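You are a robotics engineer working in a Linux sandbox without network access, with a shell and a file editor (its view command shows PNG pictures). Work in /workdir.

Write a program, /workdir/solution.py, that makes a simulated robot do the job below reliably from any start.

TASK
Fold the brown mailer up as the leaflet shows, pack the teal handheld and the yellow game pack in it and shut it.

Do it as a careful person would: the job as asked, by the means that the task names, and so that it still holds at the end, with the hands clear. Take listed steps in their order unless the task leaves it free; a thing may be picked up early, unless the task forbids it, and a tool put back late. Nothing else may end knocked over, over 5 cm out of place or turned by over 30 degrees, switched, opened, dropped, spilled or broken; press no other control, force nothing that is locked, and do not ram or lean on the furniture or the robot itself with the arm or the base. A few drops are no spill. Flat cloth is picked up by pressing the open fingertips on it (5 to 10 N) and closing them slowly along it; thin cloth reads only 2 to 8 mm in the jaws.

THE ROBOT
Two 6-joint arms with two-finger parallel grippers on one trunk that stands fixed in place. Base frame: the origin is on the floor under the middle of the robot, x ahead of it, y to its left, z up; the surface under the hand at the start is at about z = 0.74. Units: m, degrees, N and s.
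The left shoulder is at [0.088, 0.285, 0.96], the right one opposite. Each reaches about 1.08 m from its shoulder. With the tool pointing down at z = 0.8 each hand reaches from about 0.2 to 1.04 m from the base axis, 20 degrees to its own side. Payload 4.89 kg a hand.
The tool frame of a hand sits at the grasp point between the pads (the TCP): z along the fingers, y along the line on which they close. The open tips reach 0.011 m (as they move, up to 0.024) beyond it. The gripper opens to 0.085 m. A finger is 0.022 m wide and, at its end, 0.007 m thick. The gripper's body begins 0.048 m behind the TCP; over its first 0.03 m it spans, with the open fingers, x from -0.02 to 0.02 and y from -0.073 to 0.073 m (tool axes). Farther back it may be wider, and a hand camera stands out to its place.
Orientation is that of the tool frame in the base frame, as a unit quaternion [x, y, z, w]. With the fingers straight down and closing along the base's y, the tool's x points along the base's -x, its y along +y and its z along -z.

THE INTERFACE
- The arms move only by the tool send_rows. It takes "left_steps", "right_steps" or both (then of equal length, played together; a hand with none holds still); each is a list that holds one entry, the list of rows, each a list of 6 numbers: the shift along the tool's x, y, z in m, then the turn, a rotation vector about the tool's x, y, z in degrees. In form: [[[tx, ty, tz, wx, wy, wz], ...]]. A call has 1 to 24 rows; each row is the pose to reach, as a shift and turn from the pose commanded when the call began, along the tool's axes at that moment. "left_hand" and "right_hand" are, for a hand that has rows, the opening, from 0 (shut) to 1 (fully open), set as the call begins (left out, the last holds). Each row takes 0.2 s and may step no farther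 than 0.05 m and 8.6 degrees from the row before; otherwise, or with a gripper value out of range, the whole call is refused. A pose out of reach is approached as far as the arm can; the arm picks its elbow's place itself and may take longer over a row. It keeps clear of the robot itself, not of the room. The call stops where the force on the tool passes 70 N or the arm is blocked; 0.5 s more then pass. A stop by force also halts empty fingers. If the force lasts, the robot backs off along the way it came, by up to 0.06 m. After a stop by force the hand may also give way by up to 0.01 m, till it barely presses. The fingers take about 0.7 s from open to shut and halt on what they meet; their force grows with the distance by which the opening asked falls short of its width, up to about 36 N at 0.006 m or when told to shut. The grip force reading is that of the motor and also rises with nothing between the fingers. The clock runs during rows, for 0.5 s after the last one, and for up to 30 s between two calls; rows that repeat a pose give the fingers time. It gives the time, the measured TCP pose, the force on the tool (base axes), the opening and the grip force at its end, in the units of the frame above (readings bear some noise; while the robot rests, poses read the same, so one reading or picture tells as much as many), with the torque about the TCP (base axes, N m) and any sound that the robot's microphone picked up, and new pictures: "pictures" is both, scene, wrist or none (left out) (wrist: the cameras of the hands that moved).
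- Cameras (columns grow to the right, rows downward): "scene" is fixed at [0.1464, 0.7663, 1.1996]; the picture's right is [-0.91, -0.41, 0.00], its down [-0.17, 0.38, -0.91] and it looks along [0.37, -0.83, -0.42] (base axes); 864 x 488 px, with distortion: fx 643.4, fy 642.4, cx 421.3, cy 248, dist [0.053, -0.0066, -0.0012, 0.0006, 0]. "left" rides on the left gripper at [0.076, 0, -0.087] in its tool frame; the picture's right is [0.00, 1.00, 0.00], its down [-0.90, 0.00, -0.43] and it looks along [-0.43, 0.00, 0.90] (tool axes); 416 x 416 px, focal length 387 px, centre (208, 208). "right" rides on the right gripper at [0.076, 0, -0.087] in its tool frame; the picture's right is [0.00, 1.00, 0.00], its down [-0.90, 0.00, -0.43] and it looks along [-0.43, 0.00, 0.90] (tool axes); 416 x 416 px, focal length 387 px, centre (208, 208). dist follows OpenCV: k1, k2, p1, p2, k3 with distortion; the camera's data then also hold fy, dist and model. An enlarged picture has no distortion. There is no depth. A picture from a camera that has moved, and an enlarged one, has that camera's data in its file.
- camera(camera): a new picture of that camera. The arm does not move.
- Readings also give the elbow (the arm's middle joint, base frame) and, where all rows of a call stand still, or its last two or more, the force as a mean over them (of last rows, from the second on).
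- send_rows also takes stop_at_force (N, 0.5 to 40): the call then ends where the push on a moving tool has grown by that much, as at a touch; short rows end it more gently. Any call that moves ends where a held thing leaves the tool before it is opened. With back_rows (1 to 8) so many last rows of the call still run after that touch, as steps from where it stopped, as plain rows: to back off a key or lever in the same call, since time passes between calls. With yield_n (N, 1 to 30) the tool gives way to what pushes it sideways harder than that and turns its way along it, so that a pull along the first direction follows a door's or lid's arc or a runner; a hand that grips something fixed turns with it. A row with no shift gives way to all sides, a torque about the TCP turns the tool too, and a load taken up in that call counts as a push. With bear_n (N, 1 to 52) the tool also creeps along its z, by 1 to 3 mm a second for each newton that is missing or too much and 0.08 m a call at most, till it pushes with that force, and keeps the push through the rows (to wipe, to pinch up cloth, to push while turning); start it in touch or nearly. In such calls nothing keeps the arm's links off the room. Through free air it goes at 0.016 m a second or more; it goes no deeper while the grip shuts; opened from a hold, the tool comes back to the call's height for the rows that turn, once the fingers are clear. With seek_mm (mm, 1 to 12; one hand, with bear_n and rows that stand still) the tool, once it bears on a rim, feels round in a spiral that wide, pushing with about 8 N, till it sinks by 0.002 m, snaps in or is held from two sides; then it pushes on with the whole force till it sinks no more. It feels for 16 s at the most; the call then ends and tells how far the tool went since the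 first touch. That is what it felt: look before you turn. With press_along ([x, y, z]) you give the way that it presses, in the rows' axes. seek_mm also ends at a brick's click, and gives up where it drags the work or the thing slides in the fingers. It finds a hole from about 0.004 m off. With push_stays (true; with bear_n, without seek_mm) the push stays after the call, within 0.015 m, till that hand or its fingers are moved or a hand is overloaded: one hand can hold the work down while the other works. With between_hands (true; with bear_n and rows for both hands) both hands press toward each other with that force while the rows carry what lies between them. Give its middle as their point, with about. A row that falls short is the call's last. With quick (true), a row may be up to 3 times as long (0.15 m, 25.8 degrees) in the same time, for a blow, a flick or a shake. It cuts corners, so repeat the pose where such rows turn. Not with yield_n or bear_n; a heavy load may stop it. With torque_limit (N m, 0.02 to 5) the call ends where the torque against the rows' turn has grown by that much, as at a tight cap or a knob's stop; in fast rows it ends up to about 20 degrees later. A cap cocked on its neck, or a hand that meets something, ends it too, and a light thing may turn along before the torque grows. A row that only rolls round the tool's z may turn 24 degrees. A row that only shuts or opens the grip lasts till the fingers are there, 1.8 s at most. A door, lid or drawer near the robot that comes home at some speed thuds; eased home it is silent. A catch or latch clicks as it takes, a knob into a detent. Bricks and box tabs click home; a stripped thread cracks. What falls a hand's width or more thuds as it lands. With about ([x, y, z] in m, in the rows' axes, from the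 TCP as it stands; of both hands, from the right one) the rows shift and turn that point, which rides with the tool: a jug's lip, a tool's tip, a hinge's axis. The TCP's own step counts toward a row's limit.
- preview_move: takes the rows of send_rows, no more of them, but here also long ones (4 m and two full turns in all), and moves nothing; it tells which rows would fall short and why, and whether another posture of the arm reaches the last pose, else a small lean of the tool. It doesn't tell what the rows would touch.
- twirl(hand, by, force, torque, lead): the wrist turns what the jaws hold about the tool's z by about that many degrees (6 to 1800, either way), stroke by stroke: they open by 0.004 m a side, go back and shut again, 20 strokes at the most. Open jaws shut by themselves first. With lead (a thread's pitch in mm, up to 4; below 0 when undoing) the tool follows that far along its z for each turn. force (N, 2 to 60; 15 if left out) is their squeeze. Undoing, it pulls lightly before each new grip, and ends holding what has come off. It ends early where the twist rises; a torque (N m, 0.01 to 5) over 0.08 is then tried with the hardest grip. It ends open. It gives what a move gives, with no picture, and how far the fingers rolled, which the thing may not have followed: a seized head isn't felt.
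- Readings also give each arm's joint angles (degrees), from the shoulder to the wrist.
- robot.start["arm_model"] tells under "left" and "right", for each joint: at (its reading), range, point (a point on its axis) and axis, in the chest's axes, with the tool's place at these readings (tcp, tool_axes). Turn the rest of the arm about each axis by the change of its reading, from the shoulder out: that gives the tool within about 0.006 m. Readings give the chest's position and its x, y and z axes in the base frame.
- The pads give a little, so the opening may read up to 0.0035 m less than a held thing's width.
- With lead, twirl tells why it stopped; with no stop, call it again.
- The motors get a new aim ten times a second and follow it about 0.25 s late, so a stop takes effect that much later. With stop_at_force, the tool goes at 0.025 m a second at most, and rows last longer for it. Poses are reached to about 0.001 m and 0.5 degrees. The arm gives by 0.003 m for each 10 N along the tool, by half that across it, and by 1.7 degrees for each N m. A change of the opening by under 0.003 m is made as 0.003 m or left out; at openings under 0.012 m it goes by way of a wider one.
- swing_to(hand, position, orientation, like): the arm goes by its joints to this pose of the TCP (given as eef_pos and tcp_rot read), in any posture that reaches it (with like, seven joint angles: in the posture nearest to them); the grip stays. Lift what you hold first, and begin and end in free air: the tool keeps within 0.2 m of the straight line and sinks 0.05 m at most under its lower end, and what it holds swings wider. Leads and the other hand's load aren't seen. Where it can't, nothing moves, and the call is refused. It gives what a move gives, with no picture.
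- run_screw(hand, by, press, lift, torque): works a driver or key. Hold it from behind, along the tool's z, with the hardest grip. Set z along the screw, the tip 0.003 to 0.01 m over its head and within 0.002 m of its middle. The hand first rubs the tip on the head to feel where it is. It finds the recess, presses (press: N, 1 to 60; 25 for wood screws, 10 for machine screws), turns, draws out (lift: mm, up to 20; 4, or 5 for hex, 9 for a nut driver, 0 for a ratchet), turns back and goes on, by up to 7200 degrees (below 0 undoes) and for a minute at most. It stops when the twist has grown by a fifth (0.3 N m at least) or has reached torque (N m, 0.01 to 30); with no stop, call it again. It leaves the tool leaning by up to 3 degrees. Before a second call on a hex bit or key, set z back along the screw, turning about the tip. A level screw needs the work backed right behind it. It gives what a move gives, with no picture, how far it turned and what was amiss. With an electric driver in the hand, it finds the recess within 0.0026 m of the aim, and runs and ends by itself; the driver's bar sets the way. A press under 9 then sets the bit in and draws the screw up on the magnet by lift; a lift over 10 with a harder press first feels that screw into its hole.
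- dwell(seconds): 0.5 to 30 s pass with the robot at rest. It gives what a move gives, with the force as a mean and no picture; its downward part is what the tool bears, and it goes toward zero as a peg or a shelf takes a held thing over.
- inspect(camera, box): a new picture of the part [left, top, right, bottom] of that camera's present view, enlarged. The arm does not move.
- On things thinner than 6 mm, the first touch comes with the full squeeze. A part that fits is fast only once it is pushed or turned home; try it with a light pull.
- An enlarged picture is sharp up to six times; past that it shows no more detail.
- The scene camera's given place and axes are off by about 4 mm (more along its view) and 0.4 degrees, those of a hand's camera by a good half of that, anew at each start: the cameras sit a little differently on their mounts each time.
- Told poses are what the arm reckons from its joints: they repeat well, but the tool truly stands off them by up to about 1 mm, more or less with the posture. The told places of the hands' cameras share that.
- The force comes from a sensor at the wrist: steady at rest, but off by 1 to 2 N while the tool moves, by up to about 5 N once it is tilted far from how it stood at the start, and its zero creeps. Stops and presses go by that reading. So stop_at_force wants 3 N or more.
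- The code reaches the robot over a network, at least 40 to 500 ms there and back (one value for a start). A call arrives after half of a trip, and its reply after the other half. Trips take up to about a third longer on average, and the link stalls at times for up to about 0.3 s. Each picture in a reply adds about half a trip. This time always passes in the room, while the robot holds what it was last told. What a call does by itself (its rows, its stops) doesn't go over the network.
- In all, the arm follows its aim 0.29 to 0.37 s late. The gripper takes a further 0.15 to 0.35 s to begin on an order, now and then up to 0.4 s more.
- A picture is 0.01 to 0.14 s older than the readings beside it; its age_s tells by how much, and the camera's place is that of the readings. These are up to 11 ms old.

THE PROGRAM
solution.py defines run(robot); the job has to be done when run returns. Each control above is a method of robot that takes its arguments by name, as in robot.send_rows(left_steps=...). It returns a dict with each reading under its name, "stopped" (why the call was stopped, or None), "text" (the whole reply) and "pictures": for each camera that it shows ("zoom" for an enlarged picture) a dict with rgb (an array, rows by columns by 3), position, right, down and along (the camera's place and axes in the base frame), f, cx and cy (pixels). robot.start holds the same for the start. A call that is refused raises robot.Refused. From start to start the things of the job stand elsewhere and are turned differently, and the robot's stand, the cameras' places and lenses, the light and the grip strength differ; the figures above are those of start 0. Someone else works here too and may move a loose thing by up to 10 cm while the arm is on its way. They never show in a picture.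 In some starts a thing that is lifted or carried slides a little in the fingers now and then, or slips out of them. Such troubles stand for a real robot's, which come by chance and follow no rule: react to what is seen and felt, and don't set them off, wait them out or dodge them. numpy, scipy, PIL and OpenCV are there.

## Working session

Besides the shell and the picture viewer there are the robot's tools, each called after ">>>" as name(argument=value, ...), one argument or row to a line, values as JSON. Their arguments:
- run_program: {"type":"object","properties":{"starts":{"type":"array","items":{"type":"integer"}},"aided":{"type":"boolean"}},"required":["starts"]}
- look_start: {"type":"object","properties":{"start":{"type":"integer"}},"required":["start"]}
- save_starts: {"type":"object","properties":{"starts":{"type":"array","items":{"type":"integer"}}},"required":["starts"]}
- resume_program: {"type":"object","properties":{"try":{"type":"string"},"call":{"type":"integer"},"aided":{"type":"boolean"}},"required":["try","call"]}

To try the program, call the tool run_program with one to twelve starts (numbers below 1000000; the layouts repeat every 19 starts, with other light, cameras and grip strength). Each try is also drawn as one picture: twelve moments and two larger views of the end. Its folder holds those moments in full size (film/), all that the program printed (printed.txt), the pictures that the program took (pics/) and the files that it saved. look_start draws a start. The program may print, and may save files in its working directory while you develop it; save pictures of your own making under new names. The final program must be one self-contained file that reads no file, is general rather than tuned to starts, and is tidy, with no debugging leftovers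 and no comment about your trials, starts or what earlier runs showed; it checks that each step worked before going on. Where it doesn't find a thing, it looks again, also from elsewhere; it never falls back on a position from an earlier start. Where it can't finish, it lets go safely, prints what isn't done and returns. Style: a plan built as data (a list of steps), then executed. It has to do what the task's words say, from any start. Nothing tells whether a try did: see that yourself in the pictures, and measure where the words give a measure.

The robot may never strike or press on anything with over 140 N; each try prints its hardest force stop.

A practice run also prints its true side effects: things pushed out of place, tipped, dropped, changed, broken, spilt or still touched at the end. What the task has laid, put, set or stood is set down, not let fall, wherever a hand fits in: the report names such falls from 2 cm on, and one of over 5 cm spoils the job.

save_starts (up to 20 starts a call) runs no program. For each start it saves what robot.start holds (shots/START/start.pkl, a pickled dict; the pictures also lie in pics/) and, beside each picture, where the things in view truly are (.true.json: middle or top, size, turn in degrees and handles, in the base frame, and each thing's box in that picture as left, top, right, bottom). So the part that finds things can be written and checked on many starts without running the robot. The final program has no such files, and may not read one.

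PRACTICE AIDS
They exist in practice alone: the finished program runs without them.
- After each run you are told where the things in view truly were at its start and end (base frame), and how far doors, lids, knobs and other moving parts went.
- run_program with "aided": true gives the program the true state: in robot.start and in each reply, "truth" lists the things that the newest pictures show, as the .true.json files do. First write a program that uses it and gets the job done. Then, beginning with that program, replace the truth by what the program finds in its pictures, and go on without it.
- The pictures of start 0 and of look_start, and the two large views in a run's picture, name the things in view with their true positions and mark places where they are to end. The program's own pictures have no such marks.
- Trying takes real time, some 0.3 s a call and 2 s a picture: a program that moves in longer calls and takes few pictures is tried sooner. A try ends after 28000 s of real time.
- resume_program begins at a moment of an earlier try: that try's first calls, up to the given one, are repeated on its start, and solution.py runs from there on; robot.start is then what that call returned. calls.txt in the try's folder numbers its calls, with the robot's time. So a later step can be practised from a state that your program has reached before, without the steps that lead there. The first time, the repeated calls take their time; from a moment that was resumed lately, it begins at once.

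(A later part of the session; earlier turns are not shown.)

```bash
cd /workdir; cat src/50_folding.py
```

```text
# ---------------------------------------------------------------------------------------------- holding

@dataclass(frozen=True)
class Hold:
    """A way to hold the mailer down, with the fingertips on a point. Given an opening, they clamp a wall."""
    point: tuple
    lean: tuple
    camera: tuple = (0, -1, 0)
    force: float = 40
    way: tuple = (0, 0, -1)
    opening: float = 0

    def poses(self):
        """Well above the mailer, on the line of approach, and about to touch."""
        near = tip(self.point, tool(*self.lean, self.camera))
        hover = near @ frame(-62 * UP)
        return frame((40, -15, 75)) @ hover, hover, near


def take_hold(job, holder, hold):
    """Puts one hand on the mailer while the other watches, and ends with a look at where it now lies."""
    watcher = job.other(holder)
    if job.held == (holder, hold):
        return
    release(job, stay=job.held is not None and job.held[0] is holder)
    above, hover, near = hold.poses()
    job.stand(watcher, MAILER_VIEWS[0])
    for _ in range(4):
        job.attend(holder)
        holder.travel(above, opening=hold.opening)
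        if job.look(watcher) < 15:
            break
    job.attend(holder)
    free = holder.support()
    holder.move(hover, near, stride=25, rest=1)
    if holder.support() - free > 15:
        raise Trouble("the holding hand met something on its way down")
    if hold.opening:
        holder.move(opening=0, rest=3)
    holder.bear(hold.force, hold.way, push_stays=True)
    if holder.support() - free < hold.force / 2 or np.linalg.norm(holder.fingertips() - hold.point) > 14:
        raise Trouble("the holding hand did not come to bear on the mailer")
    job.held = holder, hold
    job.look(watcher)


def release(job, stay=False):
    """Takes the holding hand off the mailer and, unless it is to stay, out of the way."""
    if job.held:
        (holder, hold), job.held = job.held, None
        above, hover, _ = hold.poses()
        holder.rise(12, opening=hold.opening, rest=2 if hold.opening else 0)
        holder.move(hover, above)
        if not stay:
            job.stand(holder, MAILER_VIEWS[0])


# ---------------------------------------------------------------------------------------------- folding

class Crease:
    """A crease through a point. Its panel points out while it lies flat, and up when it is folded by 90 degrees."""

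    def __init__(self, point, out, up=UP):
        self.point, self.out, self.up = np.asarray(point, float), out, up

    def along(self, angle):
        return self.out * cos(angle) + self.up * sin(angle)

    def at(self, angle, radius):
        return self.point + radius * self.along(angle)

    def push(self, angle, radius, rotation):
        """The pose in which the shut fingertips touch the panel from behind, at this angle."""
        behind = self.along(angle - 90)
        return tip(self.at(angle, radius) + behind * (HALF + girth(behind, rotation)), rotation)


def lift_edge(hand, crease, length, bite, top, rotation):
    """Lifts a flat panel by its edge: a finger beside it on the table bites in and rises along the edge's arc."""
    def at(out, height):
        return tip(crease.point + crease.out * (out + girth(crease.out, rotation)) + height * UP, rotation)

    hand.travel(at(length + 6, 90), opening=0)
    free = hand.support()
    hand.move(at(length + 6, 10), rest=1)
    if hand.support() - free > 8:
        raise Trouble("something lies where the finger has to go")
    depth = 2.5
    for _ in range(3):
        hand.move(at(length + 4, -depth), stride=3, rest=2)
        missing = 6 - (hand.support() - free)
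        if abs(missing) < 2.5:
            break
        depth += missing / 3.3
    depth = min(depth, 6)
    hand.move(*[at(length - bite * share, -depth) for share in np.linspace(0, 1, 5)],
              *[at(length * cos(angle) - bite * (1 - angle / 95), length * sin(angle) + 0.5 - depth)
                for angle in (1.5, 3, 6, 10, *range(15, top + 1, 5))], rest=6)
    hand.move(at(length + 5, length * sin(top) + 5), at(length, 130))


def lift_lid(job, hand):
    lift_edge(hand, Crease((0, WALL_V + WALL, 0), V), LID + FLAP, 5, 40, tool(camera=-U))


def raise_back(job, hand):
    """A finger slides under the lifted flap and swings lid and back wall up together."""
    rotation, crease = tool(45, 0, -U), Crease((73, WALL_V, -20), V)
    hand.travel(tip((120, 245, 100), rotation), opening=0)
    hand.move(tip((105, 245, 12), rotation))
    hand.move(tip((73, 245, 11), rotation), stride=10)
    hand.move(*tips([crease.at(angle, 190) for angle in range(12, 91, 6)], rotation))
    job.rig.wait(3)
    hand.move(*tips([crease.at(angle, 190) for angle in range(80, 49, -10)] + [(150, 190, 120), (200, 130, 170)],
                    rotation))


def haul(job, hand):
    """Pinches the flap, bends the back wall further up by it and drags the mailer to where it is to be folded."""
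    back, lid, flap = np.cumsum([job.mailer[name] for name in ("back", "lid", "flap")])
    crease = Crease((0, WALL_V, HALF), V)
    edge = crease.at(back, WALL) + LID * crease.along(lid) + FLAP * crease.along(flap)
    rotation = tool(camera=U * hand.side * np.sign(np.linalg.det(hand.site)))
    goal = choose_place(job)
    hand.travel(*tips([edge + (170, -3, 0), edge + (0, -3, 0)], rotation), opening=OPEN)
    hand.move(*tips([edge + (0, -3, -37), crease.at(63, 172.5)], rotation), stride=20)
    hand.move(opening=0, rest=4)
    if not 0.5 < hand.gap() < 12:
        raise Trouble("the fingers missed the flap")
    hand.move(*tips([crease.at(angle, min(166 + angle / 10, 174.5)) for angle in range(65, 101, 5)], rotation))
    job.rig.wait(3)
    hand.move(*tips([crease.at(angle, 172.5) for angle in range(95, 59, -5)], rotation))
    release(job)
    hand.site, grip = np.eye(4), np.linalg.inv(on_table(job.mailer)) @ hand.aim
    count = 2 + int(max(shift(goal, job.mailer) / 12, abs(wrap(goal["yaw"] - job.mailer["yaw"])) / 4))
    hand.move(*[on_table(state) @ grip for state in haul_path(job.mailer, goal, count)])
    job.mailer = goal
    job.attend(hand)
    hand.move(opening=70, rest=3)
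    hand.move(frame(55 * UP) @ hand.pose(), frame((150, 0, 55)) @ hand.pose())


def lift_front(job, hand):
    lift_edge(hand, Crease((22, -WALL_V, 0), -V), WALL, 8, 50, tool())


def fold_back(job, hand):
    """Pushes the back wall far past upright, so that it springs back to stand."""
    rotation, crease = tool(15, 36, U), Crease((0, WALL_V, HALF), V)
    hand.travel(tip((230, 60, 150), tool(camera=U)), tip((200, 165, 70), rotation), opening=0)
    hand.move(*tips([(150, 180, 48), (0, 175, 40), (0, 115, 44)], rotation), stride=30)
    hand.move(*[crease.push(angle, 46, rotation) for angle in range(70, 155, 7)])
    job.rig.wait(6)
    hand.move(*[crease.push(angle, 46, rotation) for angle in range(130, 60, -15)],
              *tips([(0, 150, 45), (200, 160, 60)], rotation), tip((230, 60, 150), tool(camera=U)))


def fold_front(job, hand):
    """Likewise the front wall. The hand starts steep, to keep its camera above the robot's stand."""
    crease = Crease((22, -WALL_V, HALF), -V)

    def push(angle):
        return crease.push(angle, 46, tool(20, np.interp(angle, (40, 95), (-14, -25))))

    steep = tool(20, -14)
    hand.travel(tip((22, -138, 80), steep), opening=0)
    hand.move(*tips([(22, -135, 8), (22, -105, 9), (22, -93, 16)], steep), *map(push, range(63, 155, 7)))
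    job.rig.wait(6)
    hand.move(*map(push, range(130, 60, -15)), *tips([(22, -110, 80), (120, -120, 160)], steep))


def fold_ear(job, hand, end):
    """Swings in the ear of the back wall (end 1) or of the front wall (end -1)."""
    rotation = tool(45, -14) if end > 0 else tool(40)
    crease = Crease((EAR_U, end * 57.5, 24), U, -end * V)
    hand.travel(tip((190, end * 40, 110), rotation), opening=0)
    hand.move(*tips([(190, end * 90, 45), (130, end * 90, 24)], rotation),
              *[crease.push(angle, 34, rotation) for angle in range(0, 157, 12)])
    job.rig.wait(4)
    hand.move(*[crease.push(angle, 34, rotation) for angle in range(144, 70, -18)],
              *tips([(150, end * 25, 60), (170, end * 10, 110)], rotation))


def lift_side(job, hand):
    lift_edge(hand, Crease((RIDGE_U, 0, 0), U), TAB_U - RIDGE_U, 6, 60, tool())


def roll_side(job, hand):
    """Raises a side wall, rolls its inner wall over the ears between the jaws and presses its tabs home."""
    crease = Crease((SIDE_U, 0, 0), U)

    def inner_finger(point, opening, lean=0):
        return tip(point, tool(lean), opening, toward=-U, depth=FINGER)

    def astride(v, z, lean, opening):
        return tip((97.25 - opening / 2, v, z), tool(0, lean))

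    hand.travel(tip((238, 0, 90), tool(35)), opening=0)
    hand.move(*tips([(238, 0, 40), (223.5, 0, 6), (205.5, 0, 6)], tool(35)))
    hand.move(*tips([crease.at(angle, np.interp(angle, (5, 40), (108, 96))) for angle in range(8, 49, 5)], tool(35)))
    hand.move(*[inner_finger(crease.at(angle, radius), 36, lean) for angle, radius, lean in
                ((56, 92, 33), (64, 88, 30), (72, 84, 26), (80, 80, 22), (88, 77, 18), (95, 75.5, 14))], opening=36)
    hand.move(*[inner_finger((u, 0, z), 36, lean) for u, z, lean in
                ((81, 71, 9), (74, 65, 4), (68, 55, 0), (65, 43, 0))], stride=5)
    for u, z, opening in ((70, 30, 28), (77, 21, 20), (80, 18, 14)):
        hand.move(inner_finger((u, 0, z), opening), opening=opening, stride=5, rest=1)
    hand.move(astride(5, 24, -10, 14), astride(30, 28, -46, 14), stride=10)     # now the palm lies over the ridge
    hand.move(astride(30, 17, -46, 10), opening=0, stride=3, rest=3)
    clicks = job.rig.clicks
    for opening in (0, 12.5) * 3:
        hand.bear(52, rest=12, opening=opening)
        if opening and job.rig.clicks >= clicks + 2:
            break
    hand.rise(25)
    hand.rise(70, opening=30)


def lid_angle(job):
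    """The lid's angle from upright; it is shut at 90."""
    return job.mailer["lid"] + job.mailer["back"] - 90


def fold_wing(job, hand):
    lid = Crease(LID_HINGE, UP, -V)
    crease = Crease(lid.at(lid_angle(job), 36) + WING_U * U, U, lid.along(lid_angle(job) + 90))

    def push(angle):
        return crease.push(angle, 33, tool(45, np.interp(angle, (0, 150), (8, -10))))

    hand.travel(tip((200, 40, 130), push(0)[:3, :3]), opening=0)
    hand.move(frame((70, 32, 15)) @ push(0), frame((0, 28, 0)) @ push(0))
    hand.move(*map(push, [*np.linspace(0, 90, 9), *np.linspace(100, 172, 8)]))
    job.rig.wait(4)
    hand.move(*map(push, np.linspace(157, 75, 6)), tip((170, 20, 130), push(90)[:3, :3]))


def fold_flap(job, hand):
    """Pinches the flap and bends it forward while the lid gives way backward."""
    lid, start = Crease(LID_HINGE + 30 * U, UP, -V), lid_angle(job)

    def grip(lid_at, flap_at, aside=0, beyond=17):
        along = lid.along(flap_at)
        return tip(lid.at(lid_at, LID) + beyond * along + aside * U, axes(-along - 0.3 * U, U))

    hand.travel(tip((200, 30, 190), tool(camera=U)), grip(start, 0, 150), opening=70)
    hand.move(grip(start, 0))
    hand.move(opening=0, rest=4)
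    if not 0.5 < hand.gap() < 12:
        raise Trouble("the fingers missed the flap")
    hand.move(*[grip(*angles) for angles in np.linspace((start, 0), (-60, 58), 9)[1:]])
    job.rig.wait(4)
    hand.move(*[grip(*angles) for angles in np.linspace((-60, 58), (-34, 34), 5)[1:]])
    hand.move(opening=40, rest=3)
    hand.move(grip(-34, 34, 20, 80), grip(-34, 34, 120, 80))


def shut_lid(job, hand):
    """Swings the lid forward with one finger while the other curls the flap in behind the front wall."""
    lid = Crease(LID_HINGE + 10 * U, UP, -V)

    def outside(angle, radius):
        return lid.at(angle, radius) + HALF * lid.along(angle - 90)

    def rear_finger(point, lean, opening):
        return tip(point, tool(0, -lean, U), opening, toward=V)

    def behind(angle):
        short = np.interp(angle, (-30, 0), (15, 36))
        return rear_finger(outside(angle, LID - short) + lid.along(-105) * max(0, -short * sin(15 + angle)), -15, OPEN)

    def curl(angle, flap, short, along_flap):
        """The pose and opening with one fingertip on the lid and one on the flap."""
        rear = outside(angle, LID - short)
        front = lid.at(angle, LID) + along_flap * lid.along(angle + flap) + HALF * lid.along(angle + flap - 90)
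        span = rear - front
        return rear_finger(rear, bearing(span[1], span[2]), np.linalg.norm(span)), np.linalg.norm(span)

    start = min(lid_angle(job), 45)
    ready = frame(18 * lid.along(-105)) @ behind(start)
    above = ready @ frame(-75 * UP)
    hand.travel(frame(130 * U) @ above, above, opening=OPEN)
    hand.move(ready)
    hand.move(*map(behind, np.linspace(start, 47, 13)), stride=20)
    for stage in ((47, 60, 36, 47), (48, 65, 36, 44), (49, 72, 36, 42), (50, 82, 35, 41),
                  (51, 92, 35, 40), (52, 102, 34, 39), (53, 111, 33, 38), (54, 119, 32, 38)):
        pose, opening = curl(*stage)
        hand.move(pose, opening=opening)
    hand.move(curl(61, 119, 32, 38)[0], curl(67, 114, 32, 36)[0], stride=4)
    hand.move(*[rear_finger(outside(angle, 78), lean, opening) for angle, lean in
                ((68, 26), (69, 20), (70.5, 14), (72, 8), (73.5, 2), (75, -4))], stride=6)
    release(job)
    hand.move(*[rear_finger(outside(angle, 78), -7, opening) for angle in (80, 85, 89, 92.5)], stride=5)
    job.rig.wait(4)
    hand.rise(60, stride=10)
```

```bash
cd /workdir; cat src/60_packing.py src/70_plan.py; cat dbg.sh dev/debug.py; cat loc.sh
```

```text
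# ---------------------------------------------------------------------------------------------- packing

GRIP_HEIGHT = 8.0       # of the fingertips over an item's underside
CARRY_HEIGHT = RIDGE_TOP + 12 + GRIP_HEIGHT
GRIP_WIDTH = 52.0       # the handheld is taken across its width, the game pack along its length


def seen_from(hand, state):
    """Where a thing lies in a hand's present frame."""
    return carry(np.linalg.inv(hand.site), on_table(state)[:3, 3])


def lies_inside(job, item):
    """Whether the item was last seen lying within the mailer's walls."""
    corners = carry(np.linalg.inv(on_table(job.mailer)), item.solids(job.items[item])[0])
    return (abs(corners[:, :2]) < (86, 58)).all()


def look_inside(job, hand, item):
    """Finds an item in the mailer, on its floor or on the handheld; False if it is not there."""
    job.stand(hand, INTO_MAILER)
    view = hand.view()
    heights = [CARD] + [CARD + HANDHELD.height] * (item is not HANDHELD)
    sightings = [state for height in heights for state in [search_item(view, item, height)] if state]
    if sightings:
        job.items[item] = max(sightings, key=partial(view.agreement, item))
    return bool(sightings) and lies_inside(job, item)


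def hover_over(job, hand, item):
    """Brings the open hand over an item, following it until a last look finds it at rest. Gives the hand its frame."""
    for _ in range(5):
        state = job.items[item]
        roll = wrap(hand.side * (state["yaw"] + 90 * (item is GAME_PACK)) - 30, 180) + 30
        hand.site = on_table({**state, "yaw": hand.side * roll})
        hand.travel(tip((0, 0, 125), tool(camera=-U)), opening=OPEN)
        seen = search_item(hand.view(), item, state["z"])
        if not seen:
            job.stand(hand, MAILER_VIEWS[0])
            job.scan(item)
            continue
        job.items[item] = seen
        twist = wrap(seen["yaw"] - state["yaw"], 180)
        if shift(seen, state) < 12 and abs(twist) < 12:
            hand.site = on_table({**seen, "yaw": hand.side * roll + twist})
            return
    raise Trouble(f"the {item.name} can't be made out from above")


def pick_up(job, hand, item):
    hover_over(job, hand, item)
    rotation = tool(camera=-U)
    hand.move(tip((0, 0, item.height + 8), rotation, GRIP_WIDTH), opening=GRIP_WIDTH + 14)
    if hand.move(tip((0, 0, GRIP_HEIGHT), rotation, GRIP_WIDTH), stop_at_force=6):
        raise Trouble(f"a finger came down on something beside the {item.name}")
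    hand.move(opening=0, rest=4)
    if abs(hand.gap() - GRIP_WIDTH) > 6:
        raise Trouble(f"the fingers missed the {item.name}")
    hand.loaded = True
    hand.rise(CARRY_HEIGHT - GRIP_HEIGHT, stride=20)


def set_down(hand, height):
    """Lowers what the hand holds until it touches, the fingertips to this height at the least, and lets go."""
    hand.rise(height - hand.fingertips()[2], stop_at_force=5)
    hand.loaded = False
    hand.move(opening=hand.gap() + 7, rest=3)
    hand.rise(CARRY_HEIGHT - hand.fingertips()[2], stride=20)


def pack(job, hand, item):
    """Lays the handheld in the middle of the floor, and the game pack before it or, failing room, on it."""
    job.attend(hand)
    if item is HANDHELD:
        spot, rotation, lowest = (0, 1), tool(camera=U), CARD + GRIP_HEIGHT - 2
    else:
        handheld = seen_from(hand, job.items[HANDHELD])
        spot, rotation, lowest = (15, -24) if handheld[1] > 24 else handheld[:2], tool(), CARD + GRIP_HEIGHT - 2
    pick_up(job, hand, item)
    job.attend(hand)
    u, v, _ = hand.fingertips()
    way = [(max(u, 200), v), (200, -65)] if v > -65 and abs(u) > 90 else []
    hand.travel(*[tip((*point, CARRY_HEIGHT), rotation, GRIP_WIDTH) for point in way + [(spot[0], -65), spot]])
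    if abs(hand.gap() - GRIP_WIDTH) > 6:
        raise Trouble(f"the {item.name} slipped out of the fingers")
    set_down(hand, lowest)
    hand.move(tip((spot[0], -65, 150), rotation))
    if not look_inside(job, hand, item):
        raise Trouble(f"the {item.name} does not lie in the mailer")


def push_back(job, hand):
    """Slides the handheld to the back wall, which makes room for the game pack and for the flap."""
    job.attend(hand)
    u, v, _ = seen_from(hand, job.items[HANDHELD])
    rotation = tool(0, 8)
    hand.travel(tip((u, -42.5, 90), rotation), opening=0)
    hand.move(tip((u, -42.5, 32), rotation))
    if not hand.move(tip((u, -42.5, 11), rotation), stop_at_force=6):
        hand.move(tip((u, -6, 11), rotation), stop_at_force=6)
    hand.move(*tips([(u, -30, 30), (u, -50, 150)], rotation))
    if not look_inside(job, hand, HANDHELD):
        raise Trouble("the handheld does not lie in the mailer")


# ---------------------------------------------------------------------------------------------- the plan

TRIES = 4


@dataclass(frozen=True)
class Step:
    """side picks the hand that works, hold tells what the other does meanwhile.

    outcome has the angles at which the creases should come to rest, least those that show that the step worked.
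    """
    what: str
    action: Callable
    side: Callable
    hold: Optional[Hold] = None
    outcome: dict = field(default_factory=dict)
    least: dict = field(default_factory=dict)


def fixed(side):
    return lambda job: side


def by_lid(job):
    """The hand on the side to which the flat lid points."""
    return LEFT if wrap(job.mailer["yaw"] + 90) > 45 else RIGHT


def by_item(item):
    return lambda job: LEFT if job.items[item]["y"] > job.mailer["y"] else RIGHT


def make_plan():
    on_floor = Hold((0, -28, 9), (35, 0))
    askew = {"lean": (18, -3), "camera": (1, -0.47, 0)}
    clamp = Hold((92.45, -15, 10), (0, -15), force=45, opening=34)
    on_ridge = Hold((91.4, 5, RIDGE_TOP + 8), (45, 0), force=32, way=(-sin(10), 0, -cos(10)))
    right = fixed(RIGHT)
    plan = [
        Step("find the blank and the things to pack", survey, right),
        Step("lift the lid's edge", lift_lid, by_lid, on_floor, {"lid": 14}, {"lid": 7}),
        Step("raise the back wall", raise_back, by_lid, on_floor, {"back": 36, "lid": 14}, {"back": 25}),
        Step("bring the mailer square before the robot", haul, by_lid, on_floor, {"back": 46}, {"back": 35}),
        Step("lift the front wall", lift_front, right, Hold((-22, 42, 9), (40, 0)), {"front": 21}, {"front": 14}),
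        Step("fold the back wall up", fold_back, right, Hold((0, -42, 9), (35, -15)),
             {"back": 80, "lid": -17, "left back ear": -8, "right back ear": -8}, {"back": 70}),
        Step("fold the front wall up", fold_front, right, Hold((-15, 18, 9), (32, -8)),
             {"front": 85, "left front ear": -14, "right front ear": -14}, {"front": 72}),
    ]
    for side in (RIGHT, LEFT):
        name, hand = SIDE_NAME[side], fixed(side)
        wall = {f"{name} {part}": 90 for part in ("outer", "ridge", "inner")}
        plan += [Step(f"fold the {name} {end} ear in", partial(fold_ear, end=sign), hand, Hold((5, 0, 9), **askew),
                      {f"{name} {end} ear": 87}, {f"{name} {end} ear": 60}) for end, sign in (("back", 1), ("front", -1))]
        plan += [Step(f"lift the {name} side's edge", lift_side, hand, Hold((28, 0, 9), **askew),
                      {f"{name} inner": 25}, {f"{name} inner": 14}),
                 Step(f"roll the {name} side wall in and lock it", roll_side, hand, Hold((28, 0, 9), **askew),
                      {**wall, "front": 89, "back": 89}, {f"{name} outer": 78})]
    plan += [Step(f"fold the lid's {SIDE_NAME[side]} wing in", fold_wing, fixed(side), clamp,
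                  {f"{SIDE_NAME[side]} wing": 95}, {f"{SIDE_NAME[side]} wing": 80}) for side in (LEFT, RIGHT)]
    return plan + [
        Step("fold the lid's flap", fold_flap, right, clamp, {"flap": 67, "lid": -31}, {"flap": 50}),
        Step("pack the handheld", partial(pack, item=HANDHELD), by_item(HANDHELD), on_ridge),
        Step("slide the handheld to the back wall", push_back, right, on_ridge),
        Step("pack the game pack", partial(pack, item=GAME_PACK), by_item(GAME_PACK), on_ridge),
        Step("shut the lid", shut_lid, right, on_ridge, {"lid": 90, "flap": 90}, {"lid": 83}),
    ]


def attempt(job, step):
    hand = job.hands[step.side(job)]
    if step.hold:
        take_hold(job, job.other(hand), step.hold)
    job.attend(hand)
    step.action(job, hand)
    if step.outcome:
        job.look(hand, step.outcome)
    for crease, least in step.least.items():
        if job.mailer[crease] < least:
            raise Trouble(f"the crease '{crease}' rests at only {job.mailer[crease]:.0f} degrees")
    job.mailer.update({crease: angle for crease, angle in step.outcome.items() if angle == 90})     # these are locked


def back_off(job):
    """Sets down what is carried, lets go of the mailer and takes both hands clear."""
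    holder = job.held and job.held[0]
    for hand in sorted(job.hands.values(), key=lambda hand: hand is holder):
        try:
            if hand is holder:
                release(job)
                continue
            job.attend(hand)
            if hand.loaded and hand.gap() > 10:
                set_down(hand, GRIP_HEIGHT - 2)
            hand.loaded = False
            if hand.fingertips()[2] < 200:
                hand.move(opening=min(hand.gap() + 20, OPEN), rest=2)
                hand.withdraw(70, stride=20)
            job.stand(hand, MAILER_VIEWS[0])
        except Trouble as trouble:
            print(f"The {hand.name} hand could not get clear: {trouble}")


def run(robot):
    job, plan = Job(robot), make_plan()
    for number, step in enumerate(plan):
        for _ in range(TRIES):
            try:
                attempt(job, step)
                break
            except Trouble as trouble:
                print(f"Trying to {step.what}: {trouble}")
                back_off(job)
        else:
            print("Not done:", "; ".join(step.what for step in plan[number:]))
            return
    back_off(job)
    print("The mailer is folded, packed and shut.")
#!/bin/bash
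# dbg.sh ["extra python"] [run dir, step number to resume after]: debug build as solution.py
cd /workdir; (cat src/*.py dev/debug.py; echo "$1") > solution.py
if [ -n "$2" ]; then python3 - "$2" "$3" <<'P' >> solution.py
import sys,pickle,numpy as np
ns={}; exec(''.join(open(f).read() for f in sorted(__import__('glob').glob('/workdir/src/*.py'))),ns)
k=int(sys.argv[2]); S=pickle.load(open(f'/workdir/runs/{sys.argv[1]}/states.pkl','rb'))[ns['make_plan']()[k].what]
def plain(x): return {a:plain(b) for a,b in x.items()} if isinstance(x,dict) else tuple(plain(b) for b in x) if isinstance(x,(tuple,list,np.ndarray)) else x.item() if isinstance(x,np.generic) else x
print('RESUME =',plain(S)); print('FIRST =',k+1,'; CALLS[0] =',S['call']); print('resume at call',S['call'],file=sys.stderr)
P
fi; python3 -m py_compile solution.py


# ================= DEBUG =================
import pickle, time, os
np.set_printoptions(precision=1, suppress=True, linewidth=200)
TRUTH, SEEN, SHOTS, LOG, CALLS = {}, {}, [], [], [0]
def note_truth(reply):
    t = reply.get("truth")
    if t:
        if isinstance(t, dict): t = t.get("things", t)
        SEEN.clear()
        for x in t: TRUTH[x["name"]] = SEEN[x["name"]] = x
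def log(*a): LOG.append(" ".join(map(str, a)))
_call = Rig.call
def call(self, control, **k):
    r = _call(self, control, **k); note_truth(r); CALLS[0] += 1
    notes = [l[:170] for l in r["text"].split("\n") if l.startswith("heard") or "out of reach" in l] + ([r["stopped"][:150]] if r["stopped"] else [])
    if control != "camera":
        h = "left" if "left_steps" in k else "right"; H = self.hands[LEFT if h == "left" else RIGHT]
        log("  #%d" % CALLS[0], "%.0fs" % r["t"], h[0], len(k.get(h + "_steps", [[]])[0]), "tip", np.round(H.fingertips()) if abs(H.fingertips()[2]) > 300 else H.fingertips(), "F", H.site[:3, :3].T @ H.reading("ft_force"), "g%.1f" % H.gap(), "other %.0f" % self.hands[-H.side].support(), *notes)
    if PEEK and control in ("send_rows", "dwell"):
        note_truth(_call(self, "camera", camera="scene")); CALLS[0] += 1; m = TRUTH["brown mailer"]
        LOG[-1] += " | " + " ".join("%s=%.0f" % ("".join(w[0] for w in n.split()), SEEN["brown mailer " + LONG[n]]["now"]) for n in PEEK if "brown mailer " + LONG[n] in SEEN) + " %s %s" % (m["centre"], m["yaw"])
    return r
PEEK = []
Rig.call = call
_init = View.__init__
def init(self, picture, mount, occluders):
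    _init(self, picture, mount, occluders); self.number = len(SHOTS)
    SHOTS.append(dict(picture=picture, call=CALLS[0], mount=mount.copy(), occluders=occluders, truth={k: {a: b for a, b in v.items() if a in ("centre", "yaw", "now", "tilt")} for k, v in TRUTH.items()}))
View.__init__ = init
LONG = {"front": "front wall", "back": "back wall", "lid": "lid", "flap": "tuck flap"}
for _n in ("left", "right"):
    LONG.update({f"{_n} {a}": f"{_n} {b}" for a, b in (("front ear", "front ear"), ("back ear", "back ear"), ("wing", "lid wing"), ("outer", "outer wall"), ("ridge", "wall top"), ("inner", "inner wall"))})
def err(st, name, per=360):
    t = TRUTH.get(name)
    return "?" if not t or not st else "(%.1f %.1f %.1f)" % (st["x"] - t["centre"][0] * 1e3, st["y"] - t["centre"][1] * 1e3, wrap(st["yaw"] - t["yaw"], per))
def folds(job, names):
    return " ".join("%s=%.0f/%s" % ("".join(w[0] for w in n.split()) if " " in n else n, job.mailer[n], "%.0f" % TRUTH["brown mailer " + LONG[n]]["now"] if "brown mailer " + LONG[n] in TRUTH else "?") for n in names)
_look = Job.look
def look(self, hand, outcome=None):
    before = dict(self.mailer); n = len(SHOTS); r = _look(self, hand, outcome)
    SHOTS[-1].update(before=before, outcome=outcome, state=dict(self.mailer), free=self.loose_creases())
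    log("  look %d" % (len(SHOTS) - 1), hand.name[0], "x%d" % (len(SHOTS) - n), "moved %.1f" % r, "err", err(self.mailer, "brown mailer"), folds(self, dict.fromkeys(self.loose_creases() + list(outcome or {})))); return r
Job.look = look
_attempt = attempt
def attempt(job, step):
    log("==", step.what); c = CALLS[0]; ok = "FAILED"
    try: _attempt(job, step); ok = ""
    finally:
        extra = " ".join("%s%s" % (i.name[0], err(job.items.get(i), i.colour + " " + i.name, 180)) for i in ITEMS) if not step.outcome else ""
        print("#%d %.0fs" % (CALLS[0], job.rig.readings["t"]), step.what[:28], ok, "@%.0f,%.0f,%.0f" % tuple(job.mailer[k] for k in PLACE), err(job.mailer, "brown mailer"), folds(job, [k for k in step.outcome if k in step.least or "ear" not in k]), extra) if LOCAL or ok or VERBOSE else None
        log("==>", ok, "@%.0f,%.0f,%.0f" % tuple(job.mailer[k] for k in PLACE), extra)
        if LOCAL: job.rig.robot.report()
        STATES[step.what] = dict(call=CALLS[0], mailer=dict(job.mailer), items={i.name: dict(s) for i, s in job.items.items()}, obstacles=job.obstacles, mounts={s: h.mount.copy() for s, h in job.hands.items()}, held=job.held and (job.held[0].side, vars(job.held[1])), sites={s: h.site for s, h in job.hands.items()}, aims={s: h.aim for s, h in job.hands.items()})
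        if LOCAL and not ok and os.environ.get("SAVE"): job.rig.robot.saved = STATES[step.what]; job.rig.robot.save("s%d" % [s.what for s in _plan()].index(step.what))
STATES = {}; VERBOSE = True; FIRST, LAST, RESUME = 0, 99, None
_plan = make_plan
make_plan = lambda: _plan()[FIRST:LAST]
_job = Job.__init__
def job_init(self, robot):
    _job(self, robot)
    if RESUME:
        self.mailer, self.obstacles = RESUME["mailer"], np.array(RESUME["obstacles"]).reshape(-1, 2); self.items = {i: RESUME["items"][i.name] for i in ITEMS}
        for s, h in self.hands.items(): h.mount[:] = RESUME["mounts"][s]; h.site = np.array(RESUME["sites"][s]); h.aim = np.array(RESUME["aims"][s])
        self.held = RESUME["held"] and (self.hands[RESUME["held"][0]], Hold(**RESUME["held"][1]))
Job.__init__ = job_init
_run = run
def run(robot):
    global LOCAL, RESUME, FIRST
    LOCAL = "pairs" in vars(robot); note_truth(robot.start)
    if LOCAL and "saved" in vars(robot): RESUME = robot.saved; FIRST = int(os.environ["FROM"]) + 1
    try: _run(robot)
    finally:
        for s in SHOTS:
            s["picture"] = dict(s["picture"]); s["picture"]["rgb"] = cv2.imencode(".png", np.ascontiguousarray(s["picture"]["rgb"]))[1].tobytes()
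        d = os.environ.get("OUT", ".")
        pickle.dump(SHOTS, open(d + "/shots.pkl", "wb")); pickle.dump(STATES, open(d + "/states.pkl", "wb")); open(d + "/log.txt", "w").write("\n".join(LOG) + "\n")
#!/bin/bash
# loc.sh START|sN ["extra python"] : local stand-in run of the debug build
cd /workdir; export OUT=tmp/L$1; mkdir -p $OUT; export FROM=${1#s}; export OMP_NUM_THREADS=1 OPENBLAS_NUM_THREADS=1
(cat src/*.py dev/debug.py; echo "$2") > $OUT/prog.py; python3 dev/sim.py $1 $OUT/prog.py $3 2>&1 | cut -c1-230
```

```bash
cd /workdir; ls runs | tail -8; cat runs/047_start4/log.txt | cut -c1-220 | head -70; ls runs/047_start4/pics | head -80 | tr '\n' ' '
```

```text
041_start4
042_start4
043_start4
044_start4
045_start0
045_start2
046_start4
047_start4
== roll the right side wall in and lock it
  #124 259s r 9 tip [237.4   0.6  90.7] F [ 0.6 -0.9 -0.1] g0.0 other 39 | f=81 b=73 rfe=87 rbe=84 rr=-0 ri=26 [0.501, 0.05, 0.741] -90.0
  #126 261s r 4 tip [206.1   0.5   6. ] F [ 0.6 -0.7 -0.3] g0.0 other 39 | f=81 b=73 rfe=87 rbe=84 ro=2 rr=2 ri=30 [0.501, 0.05, 0.741] -90.0
  #128 263s r 9 tip [160.8   0.1  71.4] F [ 2.   0.  -1.4] g0.0 other 39 | f=81 b=73 rfe=87 rbe=84 ro=34 rr=8 ri=44 [0.501, 0.05, 0.741] -90.0
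  #130 265s r 6 tip [112.9   0.4  70.3] F [ 1.5 -0.3  1.5] g36.0 other 39 | f=81 b=73 rfe=87 rbe=84 ro=67 rr=12 ri=80 [0.501, 0.05, 0.741] -90.0
  #132 267s r 3 tip [104.6   0.4  67.4] F [ 1.5 -1.   2.6] g36.0 other 39 | f=81 b=73 rfe=87 rbe=84 ro=73 rr=12 ri=87 [0.501, 0.05, 0.741] -90.0
  #134 268s r 2 tip [97.4  0.8 64.4] F [ 1.5 -0.8  2.6] g36.0 other 39 | f=81 b=73 rfe=87 rbe=85 ro=79 rr=12 ri=93 [0.501, 0.05, 0.741] -90.0
  #136 270s r 3 tip [90.8  0.9 59.2] F [-1.7 -1.6  8. ] g37.1 other 39 | f=81 b=73 rfe=88 rbe=90 ro=83 rr=11 ri=102 [0.501, 0.05, 0.741] -90.0
  #138 272s r 3 tip [84.8  1.1 53.3] F [-7.  -4.4 22.7] g40.9 other 38 | f=81 b=73 rfe=88 rbe=88 ro=84 rr=4 ri=112 [0.501, 0.05, 0.741] -90.0
  #140 274s r 4 tip [79.5  1.5 44.2] F [-2. -4.  9.] g50.5 other 41 stopped in row 4 (right hand): the held thing left the tool; the commanded pose is now the measured one | f=81 b=74 rfe=89 rbe=89 ro=86 rr=2 ri=117 [0.5
  #142 276s r 4 tip [81.6  1.4 41.7] F [ 4.4 -3.2  8.8] g36.8 other 41 stopped in row 4 (right hand): the held thing left the tool; the commanded pose is now the measured one | f=81 b=75 rfe=90 rbe=90 ro=90 rr=9 ri=127 [
  #144 279s r 4 tip [83.8  1.5 37.2] F [-11.4  -1.6  21.8] g33.6 other 40 | f=81 b=76 rfe=89 rbe=89 ro=90 rr=32 ri=117 [0.501, 0.05, 0.741] -90.0
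  #146 280s r 3 tip [83.   1.5 31.8] F [-23.7  -3.4  28.3] g36.8 other 40 | f=81 b=76 rfe=89 rbe=89 ro=90 rr=39 ri=115 [0.502, 0.05, 0.741] -90.0
  #148 282s r 2 tip [81.7  1.6 28.5] F [-5.5 -2.6  9.7] g41.2 other 40 stopped in row 2 (right hand): the held thing left the tool; the commanded pose is now the measured one | f=81 b=77 rfe=89 rbe=89 ro=89 rr=43 ri=112 
  #150 283s r 2 tip [83.8  1.8 29.7] F [-4.7 -3.7 10.9] g36.8 other 41 stopped in row 2 (right hand): the held thing left the tool; the commanded pose is now the measured one | f=81 b=78 rfe=89 rbe=89 ro=89 rr=46 ri=113 
  #152 285s r 2 tip [84.6  1.7 28.1] F [ 0.2 -2.5  7.3] g34.8 other 41 stopped in row 2 (right hand): the held thing left the tool; the commanded pose is now the measured one | f=81 b=79 rfe=89 rbe=89 ro=90 rr=51 ri=113 
  #154 287s r 2 tip [90.2  1.4 20.1] F [-3.5  2.3 10.4] g17.1 other 40 | f=81 b=80 rfe=90 rbe=90 ro=90 rr=53 ri=115 [0.502, 0.049, 0.741] -90.0
==> FAILED @501,51,-90 
  #156 289s r 3 tip [90.3  1.3 21.4] F [-0.9 -1.3  1.4] g37.7 other 41 | f=81 b=80 rfe=89 rbe=89 ro=89 rr=43 ri=112 [0.502, 0.049, 0.741] -90.0
  #158 291s r 4 tip [93.   0.  86.7] F [ 0.3 -1.  -0.9] g37.7 other 41 | f=81 b=79 rfe=87 rbe=85 ro=51 rr=28 ri=70 [0.502, 0.049, 0.741] -90.0
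  #160 293s r 8 tip [ 398.  -66. 1033.] F [-0.9  0.1  0.5] g85.3 other 40 | f=81 b=79 rfe=87 rbe=85 ro=51 ri=70 [0.502, 0.049, 0.741] -90.0
  #162 294s l 1 tip [27.7  1.5  6.1] F [-3.1  1.8 11. ] g0.0 other 1 | f=81 b=79 rfe=87 rbe=85 ro=51 ri=70 [0.502, 0.049, 0.741] -90.0
  #164 296s l 5 tip [ 87.8 -17.6 123.2] F [-0.1 -0.2 -0.7] g0.0 other 0 | f=81 b=79 rfe=87 ri=70 [0.502, 0.05, 0.741] -90.0
  #166 298s l 6 tip [ 398.  167. 1018.] F [ 0.1  0.2 -0.9] g85.3 other 1 | f=81 rfe=87 rbe=85 ro=51 rr=28 ri=70 [0.502, 0.05, 0.741] -90.0
154_right.json 154_right.png 156_scene.json 156_scene.png 158_scene.json 158_scene.png 160_scene.json 160_scene.png 162_scene.json 162_scene.png 164_scene.json 164_scene.png 166_scene.json 166_scene.png 168_scene.json 168_scene.png 170_scene.json 170_scene.png 172_scene.json 172_scene.png 174_scene.json 174_scene.png 176_scene.json 176_scene.png 178_scene.json 178_scene.png 180_scene.json 180_scene.png 182_scene.json 182_scene.png 184_scene.json 184_scene.png 186_scene.json 186_scene.png 188_scene.json 188_scene.png 190_scene.json 190_scene.png 192_scene.json 192_scene.png 194_scene.json 194_scene.png 196_scene.json 196_scene.png 198_scene.json 198_scene.png 
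```

```bash
cd /workdir; cat dev/ops.py | head -220
```

```text
SV=dict(az=88,el=8,size=.5,at=(0,30,110)); IV=dict(az=-25,el=28,size=.5,at=(0,10,90)); FV=dict(az=3,el=8,size=.45,at=(0,0,100))
def back_lift(g):
    L=tool(-35); bk=Fold(g,(0,115.4),(0,1),162.1,cam=-1)
    g.move(left=tip(g,[0,-28,60],L),right=bk.xy(169,80),grip={'left':0,'right':0},hold=2)
    press(g,'left',(0,-28),L)
    g.move(right=bk.xy(168,6)); g.move(right=bk.xy(167,-1),step=0.003)
    g.move(right=[bk.xy(167-8*k/4,-1) for k in range(5)]+[bk.edge(a,0,0,3) for a in (1.5,5,10,15,20,25,30,35,38)],hold=8); rep(g,'p1',SV)
    g.move(right=[bk.xy(175,105)]); rep(g,'free')
    R=tool(45,0,-X); arc=lambda a:[73,56.4+190*cos(a),190*sin(a)-20]
    g.move(right=[tip(g,[120,245,100],R),tip(g,[105,245,12],R)]); go(g,'right',[73,245,11],R,step=0.01); rep(g,'under',dict(az=170,el=15,size=.5,at=(40,200,60)))
    go(g,'right',[arc(a) for a in range(12,91,6)],R); wait(g,3); rep(g,'p2')
    go(g,'right',[arc(a) for a in range(80,49,-10)]+[[150,190,120],[200,130,170]],R); rep(g,'free',SV)
def drag(g,x,y,yaw):
    R=tool(0,0,X)
    g.move(right=[tip(g,[200,150,165],tool(0,0,-Y)),tip(g,[170,205,158],R),tip(g,[0,205,158],R)],grip={'right':85}); go(g,'right',[[0,205,122],[0,170,135],[0,135,155]],R,step=0.02); rep(g,'astride',SV)
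    g.move(grip={'right':0},hold=4); g.state('pinch'); rep(g,'pinch',SV)
    p=g.local('right')-[0,56.4,TIP+HT]; r0=np.hypot(p[1],p[2])
    arc=lambda a,r:tip(g,[0,56.4+r*cos(a),HT+r*sin(a)],R)
    g.move(right=[arc(a,np.interp(a,[63,85],[r0,r0+2])) for a in range(65,101,5)]); wait(g,3); rep(g,'raised',SV)
    g.move(right=[arc(a,r0) for a in range(95,59,-5)]); rep(g,'back'); unpress(g,'left'); go(g,'left',[-200,-20,200],D)
    goal=pose([x,y,0.74],rot(UP,yaw))@np.linalg.inv(g.B)@g.cmd['right']
    g.move(right=goal,step=0.015,turn=5); rep(g,'dragged',SV); g.move(grip={'right':70},hold=3); g.move(right=[g.cmd['right']@pose([0,0,-.055]),pose([0,-.15,.055])@g.cmd['right']]); g.move(right=pose([-.12,-.05,-.04])@g.cmd['right'],grip={'right':0}); rep(g,'drag'); sync(g)
def front_lift(g):
    L=tool(-40); fr=Fold(g,(22,-56.4),(0,-1),58.8)
    g.move(left=tip(g,[22,42,40],L),grip={'left':0})
    g.move(right=[tip(g,[200,-130,160],D),fr.xy(68,80)])
    press(g,'left',(22,42),L)
    g.move(right=fr.xy(66,6)); g.move(right=fr.xy(63,-3.5),step=0.003,hold=1)
    g.move(right=[fr.xy(58.8-8*k/4,-3.5) for k in range(5)]+[fr.xy(58.8*cos(a)-8+a/12,58.8*sin(a)-3) for a in (1.5,3,6,10,15,20,26,32,38,44,50)],hold=4); rep(g,'front')
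    g.move(right=[fr.xy(70,45),tip(g,[200,-130,160],D)]); unpress(g,'left')
def bear(g,h,way,d,n):
    g.move(**{h:way},bear_n=n,press_along=list(map(float,g.cmd[h][:3,:3].T@g.B[:3,:3]@d)))
    g.cmd[h]=g.measured(h)
def back_fold(g):
    L=tool(-35,-15); R=tool(15,36,(1,0,0)); c=Crease([0,56.4,HT],Y)
    g.move(left=tip(g,[0,-42,40],L),right=[tip(g,[230,60,130],tool(0,0,X)),tip(g,[210,170,60],R)]); press(g,'left',(0,-42),L); rep(g,'B2 start',SV)
    go(g,'right',[[150,185,45],[0,175,40],[0,115,44]],R,step=0.03); rep(g,'B2 a',SV)
    go(g,'right',[c.push(a,46,R) for a in range(70,155,7)],R); wait(g,6); rep(g,'B2 b',SV)
    go(g,'right',[c.push(a,46,R) for a in range(130,60,-15)]+[[0,150,45],[200,160,60]],R); rep(g,'B2 c',SV)
    unpress(g,'left')
def front_fold(g):
    L=tool(-32,-8); R=tool(20,-25); c=Crease([22,-56.4,HT],-Y)
    g.move(left=tip(g,[15,18,40],L),right=[tip(g,[230,60,130],tool(0,0,X)),tip(g,[200,-130,130],D),tip(g,[22,-140,60],R)]); press(g,'left',(15,18),L)
    go(g,'right',[[22,-135,8],[22,-105,9],[22,-93,16]]+[c.push(a,46,R) for a in range(63,155,7)],R); wait(g,6); rep(g,'F2',IV)
    go(g,'right',[c.push(a,46,R) for a in range(130,60,-15)]+[[22,-110,80],[200,-130,160]],R); rep(g,'F2 free',SV)
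    unpress(g,'left')
def hold_floor(g,h,u=5,lean=28):
    s=SIGN[h]; L=tool(s*lean,-8)
    if g.local(h)[2]<30: unpress(g,h)
    go(g,h,[[-s*u,0,25]] if abs(g.local(h)[0])<80 else [[s*60,-10,130],[-s*u,0,60]],L); press(g,h,(-s*u,0),L)
def ears(g,h):
    s=SIGN[h]
    for t,R in((1,tool(s*45,-14)),(-1,tool(s*40,0))):
        c=Crease([s*92.5,t*57.5,24],[s,0,0],[0,-t,0])
        go(g,h,[[s*190,t*40,110],[s*190,t*90,45],[s*130,t*90,24]]+[c.push(a,34,R) for a in range(0,157,12)],R); wait(g,4); rep(g,'ear',IV)
        go(g,h,[c.push(a,34,R) for a in range(144,70,-18)]+[[s*150,t*25,60]],R); rep(g,'ear free')
def side_up(g,h):
    s=SIGN[h]; V=tool(); E=lambda x,z:[s*(158+x+5.5),0,z]
    go(g,h,[E(69,70),E(68,6)],V); go(g,h,E(65,-3.5),V,step=0.003,hold=1)
    go(g,h,[E(60.3-6*k/3,-3.5) for k in range(4)]+[E(60.3*cos(a)-6+a/15,60.3*sin(a)-3) for a in (1.5,3,6,10,15,20,26,32,38,44,50,56,60)],V,hold=6); rep(g,'side p1',FV)
    go(g,h,[E(70,60)],V); rep(g,'free')
    R=tool(s*35); arc=lambda a,r:[s*(95.9+r*cos(a)),0,r*sin(a)]
    g.move(**{h:[tip(g,E(75,40),R),tip(g,E(60,6),R),tip(g,E(42,6),R)]}); rep(g,'under',FV)
    lean=lambda a:tool(s*np.interp(a,[60,105],[35,15]))
    g.move(**{h:[tip(g,arc(a,np.interp(a,[5,40],[108,96])),lean(a)) for a in range(8,49,5)]}); rep(g,'half',FV)
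def side_in(g,h):
    s=SIGN[h]; V=tool()
    def inner(u,z,w,lean=0):
        R=tool(s*lean); return tip(g,[s*u,0,z],R,(0,-s*np.sign(R[0,1])*(w/2+5.5),tiplen(w)))
    def open_at(ui,z,w): return g.P([s*(ui+w/2),0,z+tiplen(w)],V)
    W=36
    g.move(**{h:[inner(95.9+r*cos(a),r*sin(a),W,l) for a,r,l in((56,92,33),(64,88,30),(72,84,26),(80,80,22),(88,77,18),(95,75.5,14))]},grip={h:W}); rep(g,'up',FV)
    for u,z,l in((81,71,9),(74,65,4),(68,55,0),(65,43,0)):
        g.move(**{h:inner(u,z,W,l)},step=0.006); rep(g,f'roll {u}',FV)
    for u,z,w in((70,30,28),(77,21,20),(80,18,14)):
        g.move(**{h:inner(u,z,w)},grip={h:w},step=0.005,hold=1); rep(g,f'in {w}',FV)
    at=lambda v,z,lean,w:tip(g,[s*(97.25-w/2),v,z],tool(0,lean))
    g.move(**{h:[at(5,24,-10,14),at(30,28,-46,14)]},step=0.01); rep(g,'tilted',IV)
    g.move(**{h:at(30,17,-46,10)},grip={h:0},step=0.003,hold=3); rep(g,'shut')
    dn=list(map(float,g.cmd[h][:3,:3].T@[0,0,-1]))
    g.move(**{h:g.cmd[h]},hold=12,bear_n=52,press_along=dn); print(g.notes()); rep(g,'bear',IV)
    g.move(**{h:g.cmd[h]},hold=12,grip={h:12.5},bear_n=52,press_along=dn); print(g.notes()); rep(g,'bear',IV)
    side_out(g,h)
def side_out(g,h):
    s=SIGN[h]; V=tool()
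    g.move(**{h:pose([0,0,.025])@g.cmd[h]}); g.move(**{h:pose([0,0,.07])@g.cmd[h]},grip={h:30}); g.cmd[h]=g.measured(h); rep(g,'side done',IV)
def tiplen(w): return 23.9-57.5+np.sqrt(57.5**2-(w/2-5.7)**2)
def hold2(g,h,u=25,lean=18):
    s=SIGN[h]; L=tool(s*lean,-3,(s,-.47,0))
    if g.local(h)[2]<30: unpress(g,h)
    go(g,h,[[s*u,0,25]] if abs(g.local(h)[0])<60 and g.local(h)[2]<80 else [[s*60,-20,130],[s*u,0,60]],L); press(g,h,(s*u,0),L)
def lid_angle(g): return g.T['brown mailer lid']['now']+g.T['brown mailer back wall']['now']-90
def wing(g,h,top=172):
    s=SIGN[h]; f=lid_angle(g); d=np.array([0,-sin(f),cos(f)]); n=np.array([0,-cos(f),-sin(f)])
    c=Crease(np.array([s*84.5,56.4,60.35])+36*d,[s,0,0],n); R=lambda a:tool(s*45,np.interp(a,[0,150],[8,-10]))
    way=lambda A:[tip(g,c.push(a,33,R(a)),R(a)) for a in A]
    g.move(**{h:[tip(g,[s*200,40,130],R(0)),tip(g,c.push(0,33,R(0))+[s*70,32,15],R(0)),tip(g,c.push(0,33,R(0))+[0,28,0],R(0))]},grip={h:0}); rep(g,'behind',IV)
    g.move(**{h:way(np.linspace(0,90,9))}); rep(g,'wing 90',IV)
    g.move(**{h:way(np.linspace(100,top,8))}); wait(g,4); rep(g,'wing',IV)
    g.move(**{h:way(np.linspace(top-15,75,6))+[tip(g,[s*170,20,130],R(90))]}); rep(g,'wing free',IV)
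def hold_ridge(g,h,v=5,n=32,lean=45):
    s=SIGN[h]; R=tool(s*lean,0); p=np.array([s*(94.8-5.5*cos(lean)),v,61.6+5.5*sin(lean)])
    go(g,h,[p+[s*30,0,50],p+[s*.5,0,4]],R,grip={h:0},hold=1)
    g.move(**{h:g.cmd[h]},hold=5,bear_n=n,push_stays=True,press_along=list(map(float,g.cmd[h][:3,:3].T@g.B[:3,:3]@[-s*sin(10),0,-cos(10)])))
    print('holder tip',(np.linalg.inv(g.B)@g.measured(h)@[0,0,TIP/1e3,1])[:3]*1e3,'aim',p)
dirv=lambda a:np.array([0,-sin(a),cos(a)]); outv=lambda a:np.array([0,cos(a),sin(a)])
SV2=dict(az=80,el=10,size=.45,at=(0,0,120))
def clamp(g,h,v=-15):
    s=SIGN[h]; R=tool(0,-15)
    go(g,h,[[s*92.45,v-20,110],[s*92.45,v-16,70]],R,grip={h:34}); go(g,h,[s*92.45,v,10],R)
    g.move(grip={h:0},hold=3)
    g.move(**{h:g.cmd[h]},hold=6,bear_n=45,push_stays=True,press_along=list(map(float,g.cmd[h][:3,:3].T@[0,0,-1])))
def unclamp(g,h):
    g.move(**{h:pose([0,0,.012])@g.cmd[h]},grip={h:34},hold=2); g.move(**{h:pose([0,0,.1])@g.cmd[h]}); g.cmd[h]=g.measured(h)
def flap_fold(g,h,u=30):
    s=SIGN[h]; H0=np.array([s*u,56.4,60.35]); f0=lid_angle(g)
    def at(f,t,du=0,r=14): return tip(g,H0+109.5*dirv(f)+r*dirv(t)+[du,0,0],aim(-dirv(t)-[s*.3,0,0],(s,0,0)),(0,0,TIP))
    g.move(**{h:[tip(g,[s*200,30,190],tool(0,0,(s,0,0))),at(f0,0,s*150,17),at(f0,0,0,17)]},grip={h:70}); rep(g,'astride',SV2)
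    g.move(grip={h:0},hold=4); rep(g,'pinch',SV2)
    g.move(**{h:[at(f0+(-60-f0)*k/8,58*k/8,0,17) for k in range(1,9)]}); wait(g,4); rep(g,'flap',SV2)
    g.move(**{h:[at(-60+26*k/4,58-24*k/4,0,17) for k in range(1,5)]}); rep(g,'back',SV2)
    g.move(grip={h:40},hold=3); g.move(**{h:at(-34,34,20,80)}); rep(g,'flap free',SV2)
def lid_pre(g,h,u=25):
    s=SIGN[h]; H0=np.array([s*u,56.4,60.35]); f0=lid_angle(g); R=D
    def at(f,r=88):
        p=H0+r*dirv(f)+HT*outv(f); k=H0+109.5*dirv(f)+HT*outv(f)
        return [p[0],max(p[1],k[1])+11,p[2]]
    p=np.array(at(f0))
    go(g,h,[p+[s*150,0,70],p+[s*100,18,10],p+[0,18,0]],R,grip={h:0}); rep(g,'behind',SV2)
    go(g,h,[at(f) for f in np.linspace(f0,20,6)],R); rep(g,'20',SV2)
    go(g,h,[at(f) for f in np.linspace(25,78,9)],R,step=0.01); wait(g,3); rep(g,'78',SV2)
    go(g,h,[at(f) for f in np.linspace(70,20,6)]+[np.array(at(20))+[0,10,60]],R); rep(g,'lid free',SV2)
def shut(g,h,u=10):
    s=SIGN[h]; H0=np.array([s*u,56.4,60.35])
    def rear(p,t,W):
        R=tool(0,-t,(s,0,0)); k=np.sign(R[1,1]); return tip(g,p,R,(0,k*W/2,tiplen(W)))
    lid=lambda f,r:H0+r*dirv(f)+HT*outv(f)
    def vee(f,x,sg,rho):
        A=H0+109.5*dirv(f)+rho*dirv(f+x)+HT*outv(f+x); p=lid(f,109.5-sg); d=p-A; W=np.linalg.norm(d); t=np.degrees(np.arctan2(d[2],d[1]))
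        return rear(p,t,W),W,t
    f0=lid_angle(g); t=-15
    def behind(f):
        sg=np.interp(f,[-30,0],[15,36]); p=lid(f,109.5-sg)
        return rear(p+outv(t)*max(0,sg*sin(t-f)),t,85)
    T=behind(f0); b=g.B[:3,:3]@outv(t)*.018
    g.move(**{h:[pose(b)@T@pose([0,0,-.075]),pose(b)@T]},grip={h:85}); rep(g,'behind',SV2)
    g.move(**{h:[behind(f) for f in np.linspace(f0,15,7)]},step=0.02); rep(g,'15',SV2)
    g.move(**{h:[behind(f) for f in np.linspace(20,47,6)]},step=0.02); rep(g,'47',SV2)
    for f,x,sg,rho in((47,60,36,47),(48,65,36,44),(49,72,36,42),(50,82,35,41),(51,92,35,40),(52,102,34,39),(53,111,33,38),(54,119,32,38)):
        T,W,t=vee(f,x,sg,rho); g.move(**{h:T},grip={h:W}); rep(g,f'vee {W:.0f} {t:.0f}',SV2 if x in(65,92,119) else None)
    g.move(**{h:[vee(61,119,32,38)[0],vee(67,114,32,36)[0]]},step=0.004); rep(g,'in',SV2)
    g.move(**{h:[rear(lid(f,78),t,W) for f,t in ((69,20),(72,8),(75,-4))]},step=0.006,turn=5); rep(g,'past',SV2)
    unpress(g,OTHER[h]); g.move(**{OTHER[h]:tip(g,[-s*200,0,150],tool(-s*30))})
    g.move(**{h:[rear(lid(f,78),-7,W) for f in (80,85,89,92.5)]},step=0.005); wait(g,4); rep(g,'down',SV2)
    g.move(**{h:pose([0,0,.06])@g.cmd[h]},step=0.01); rep(g,'off',SV2)
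```

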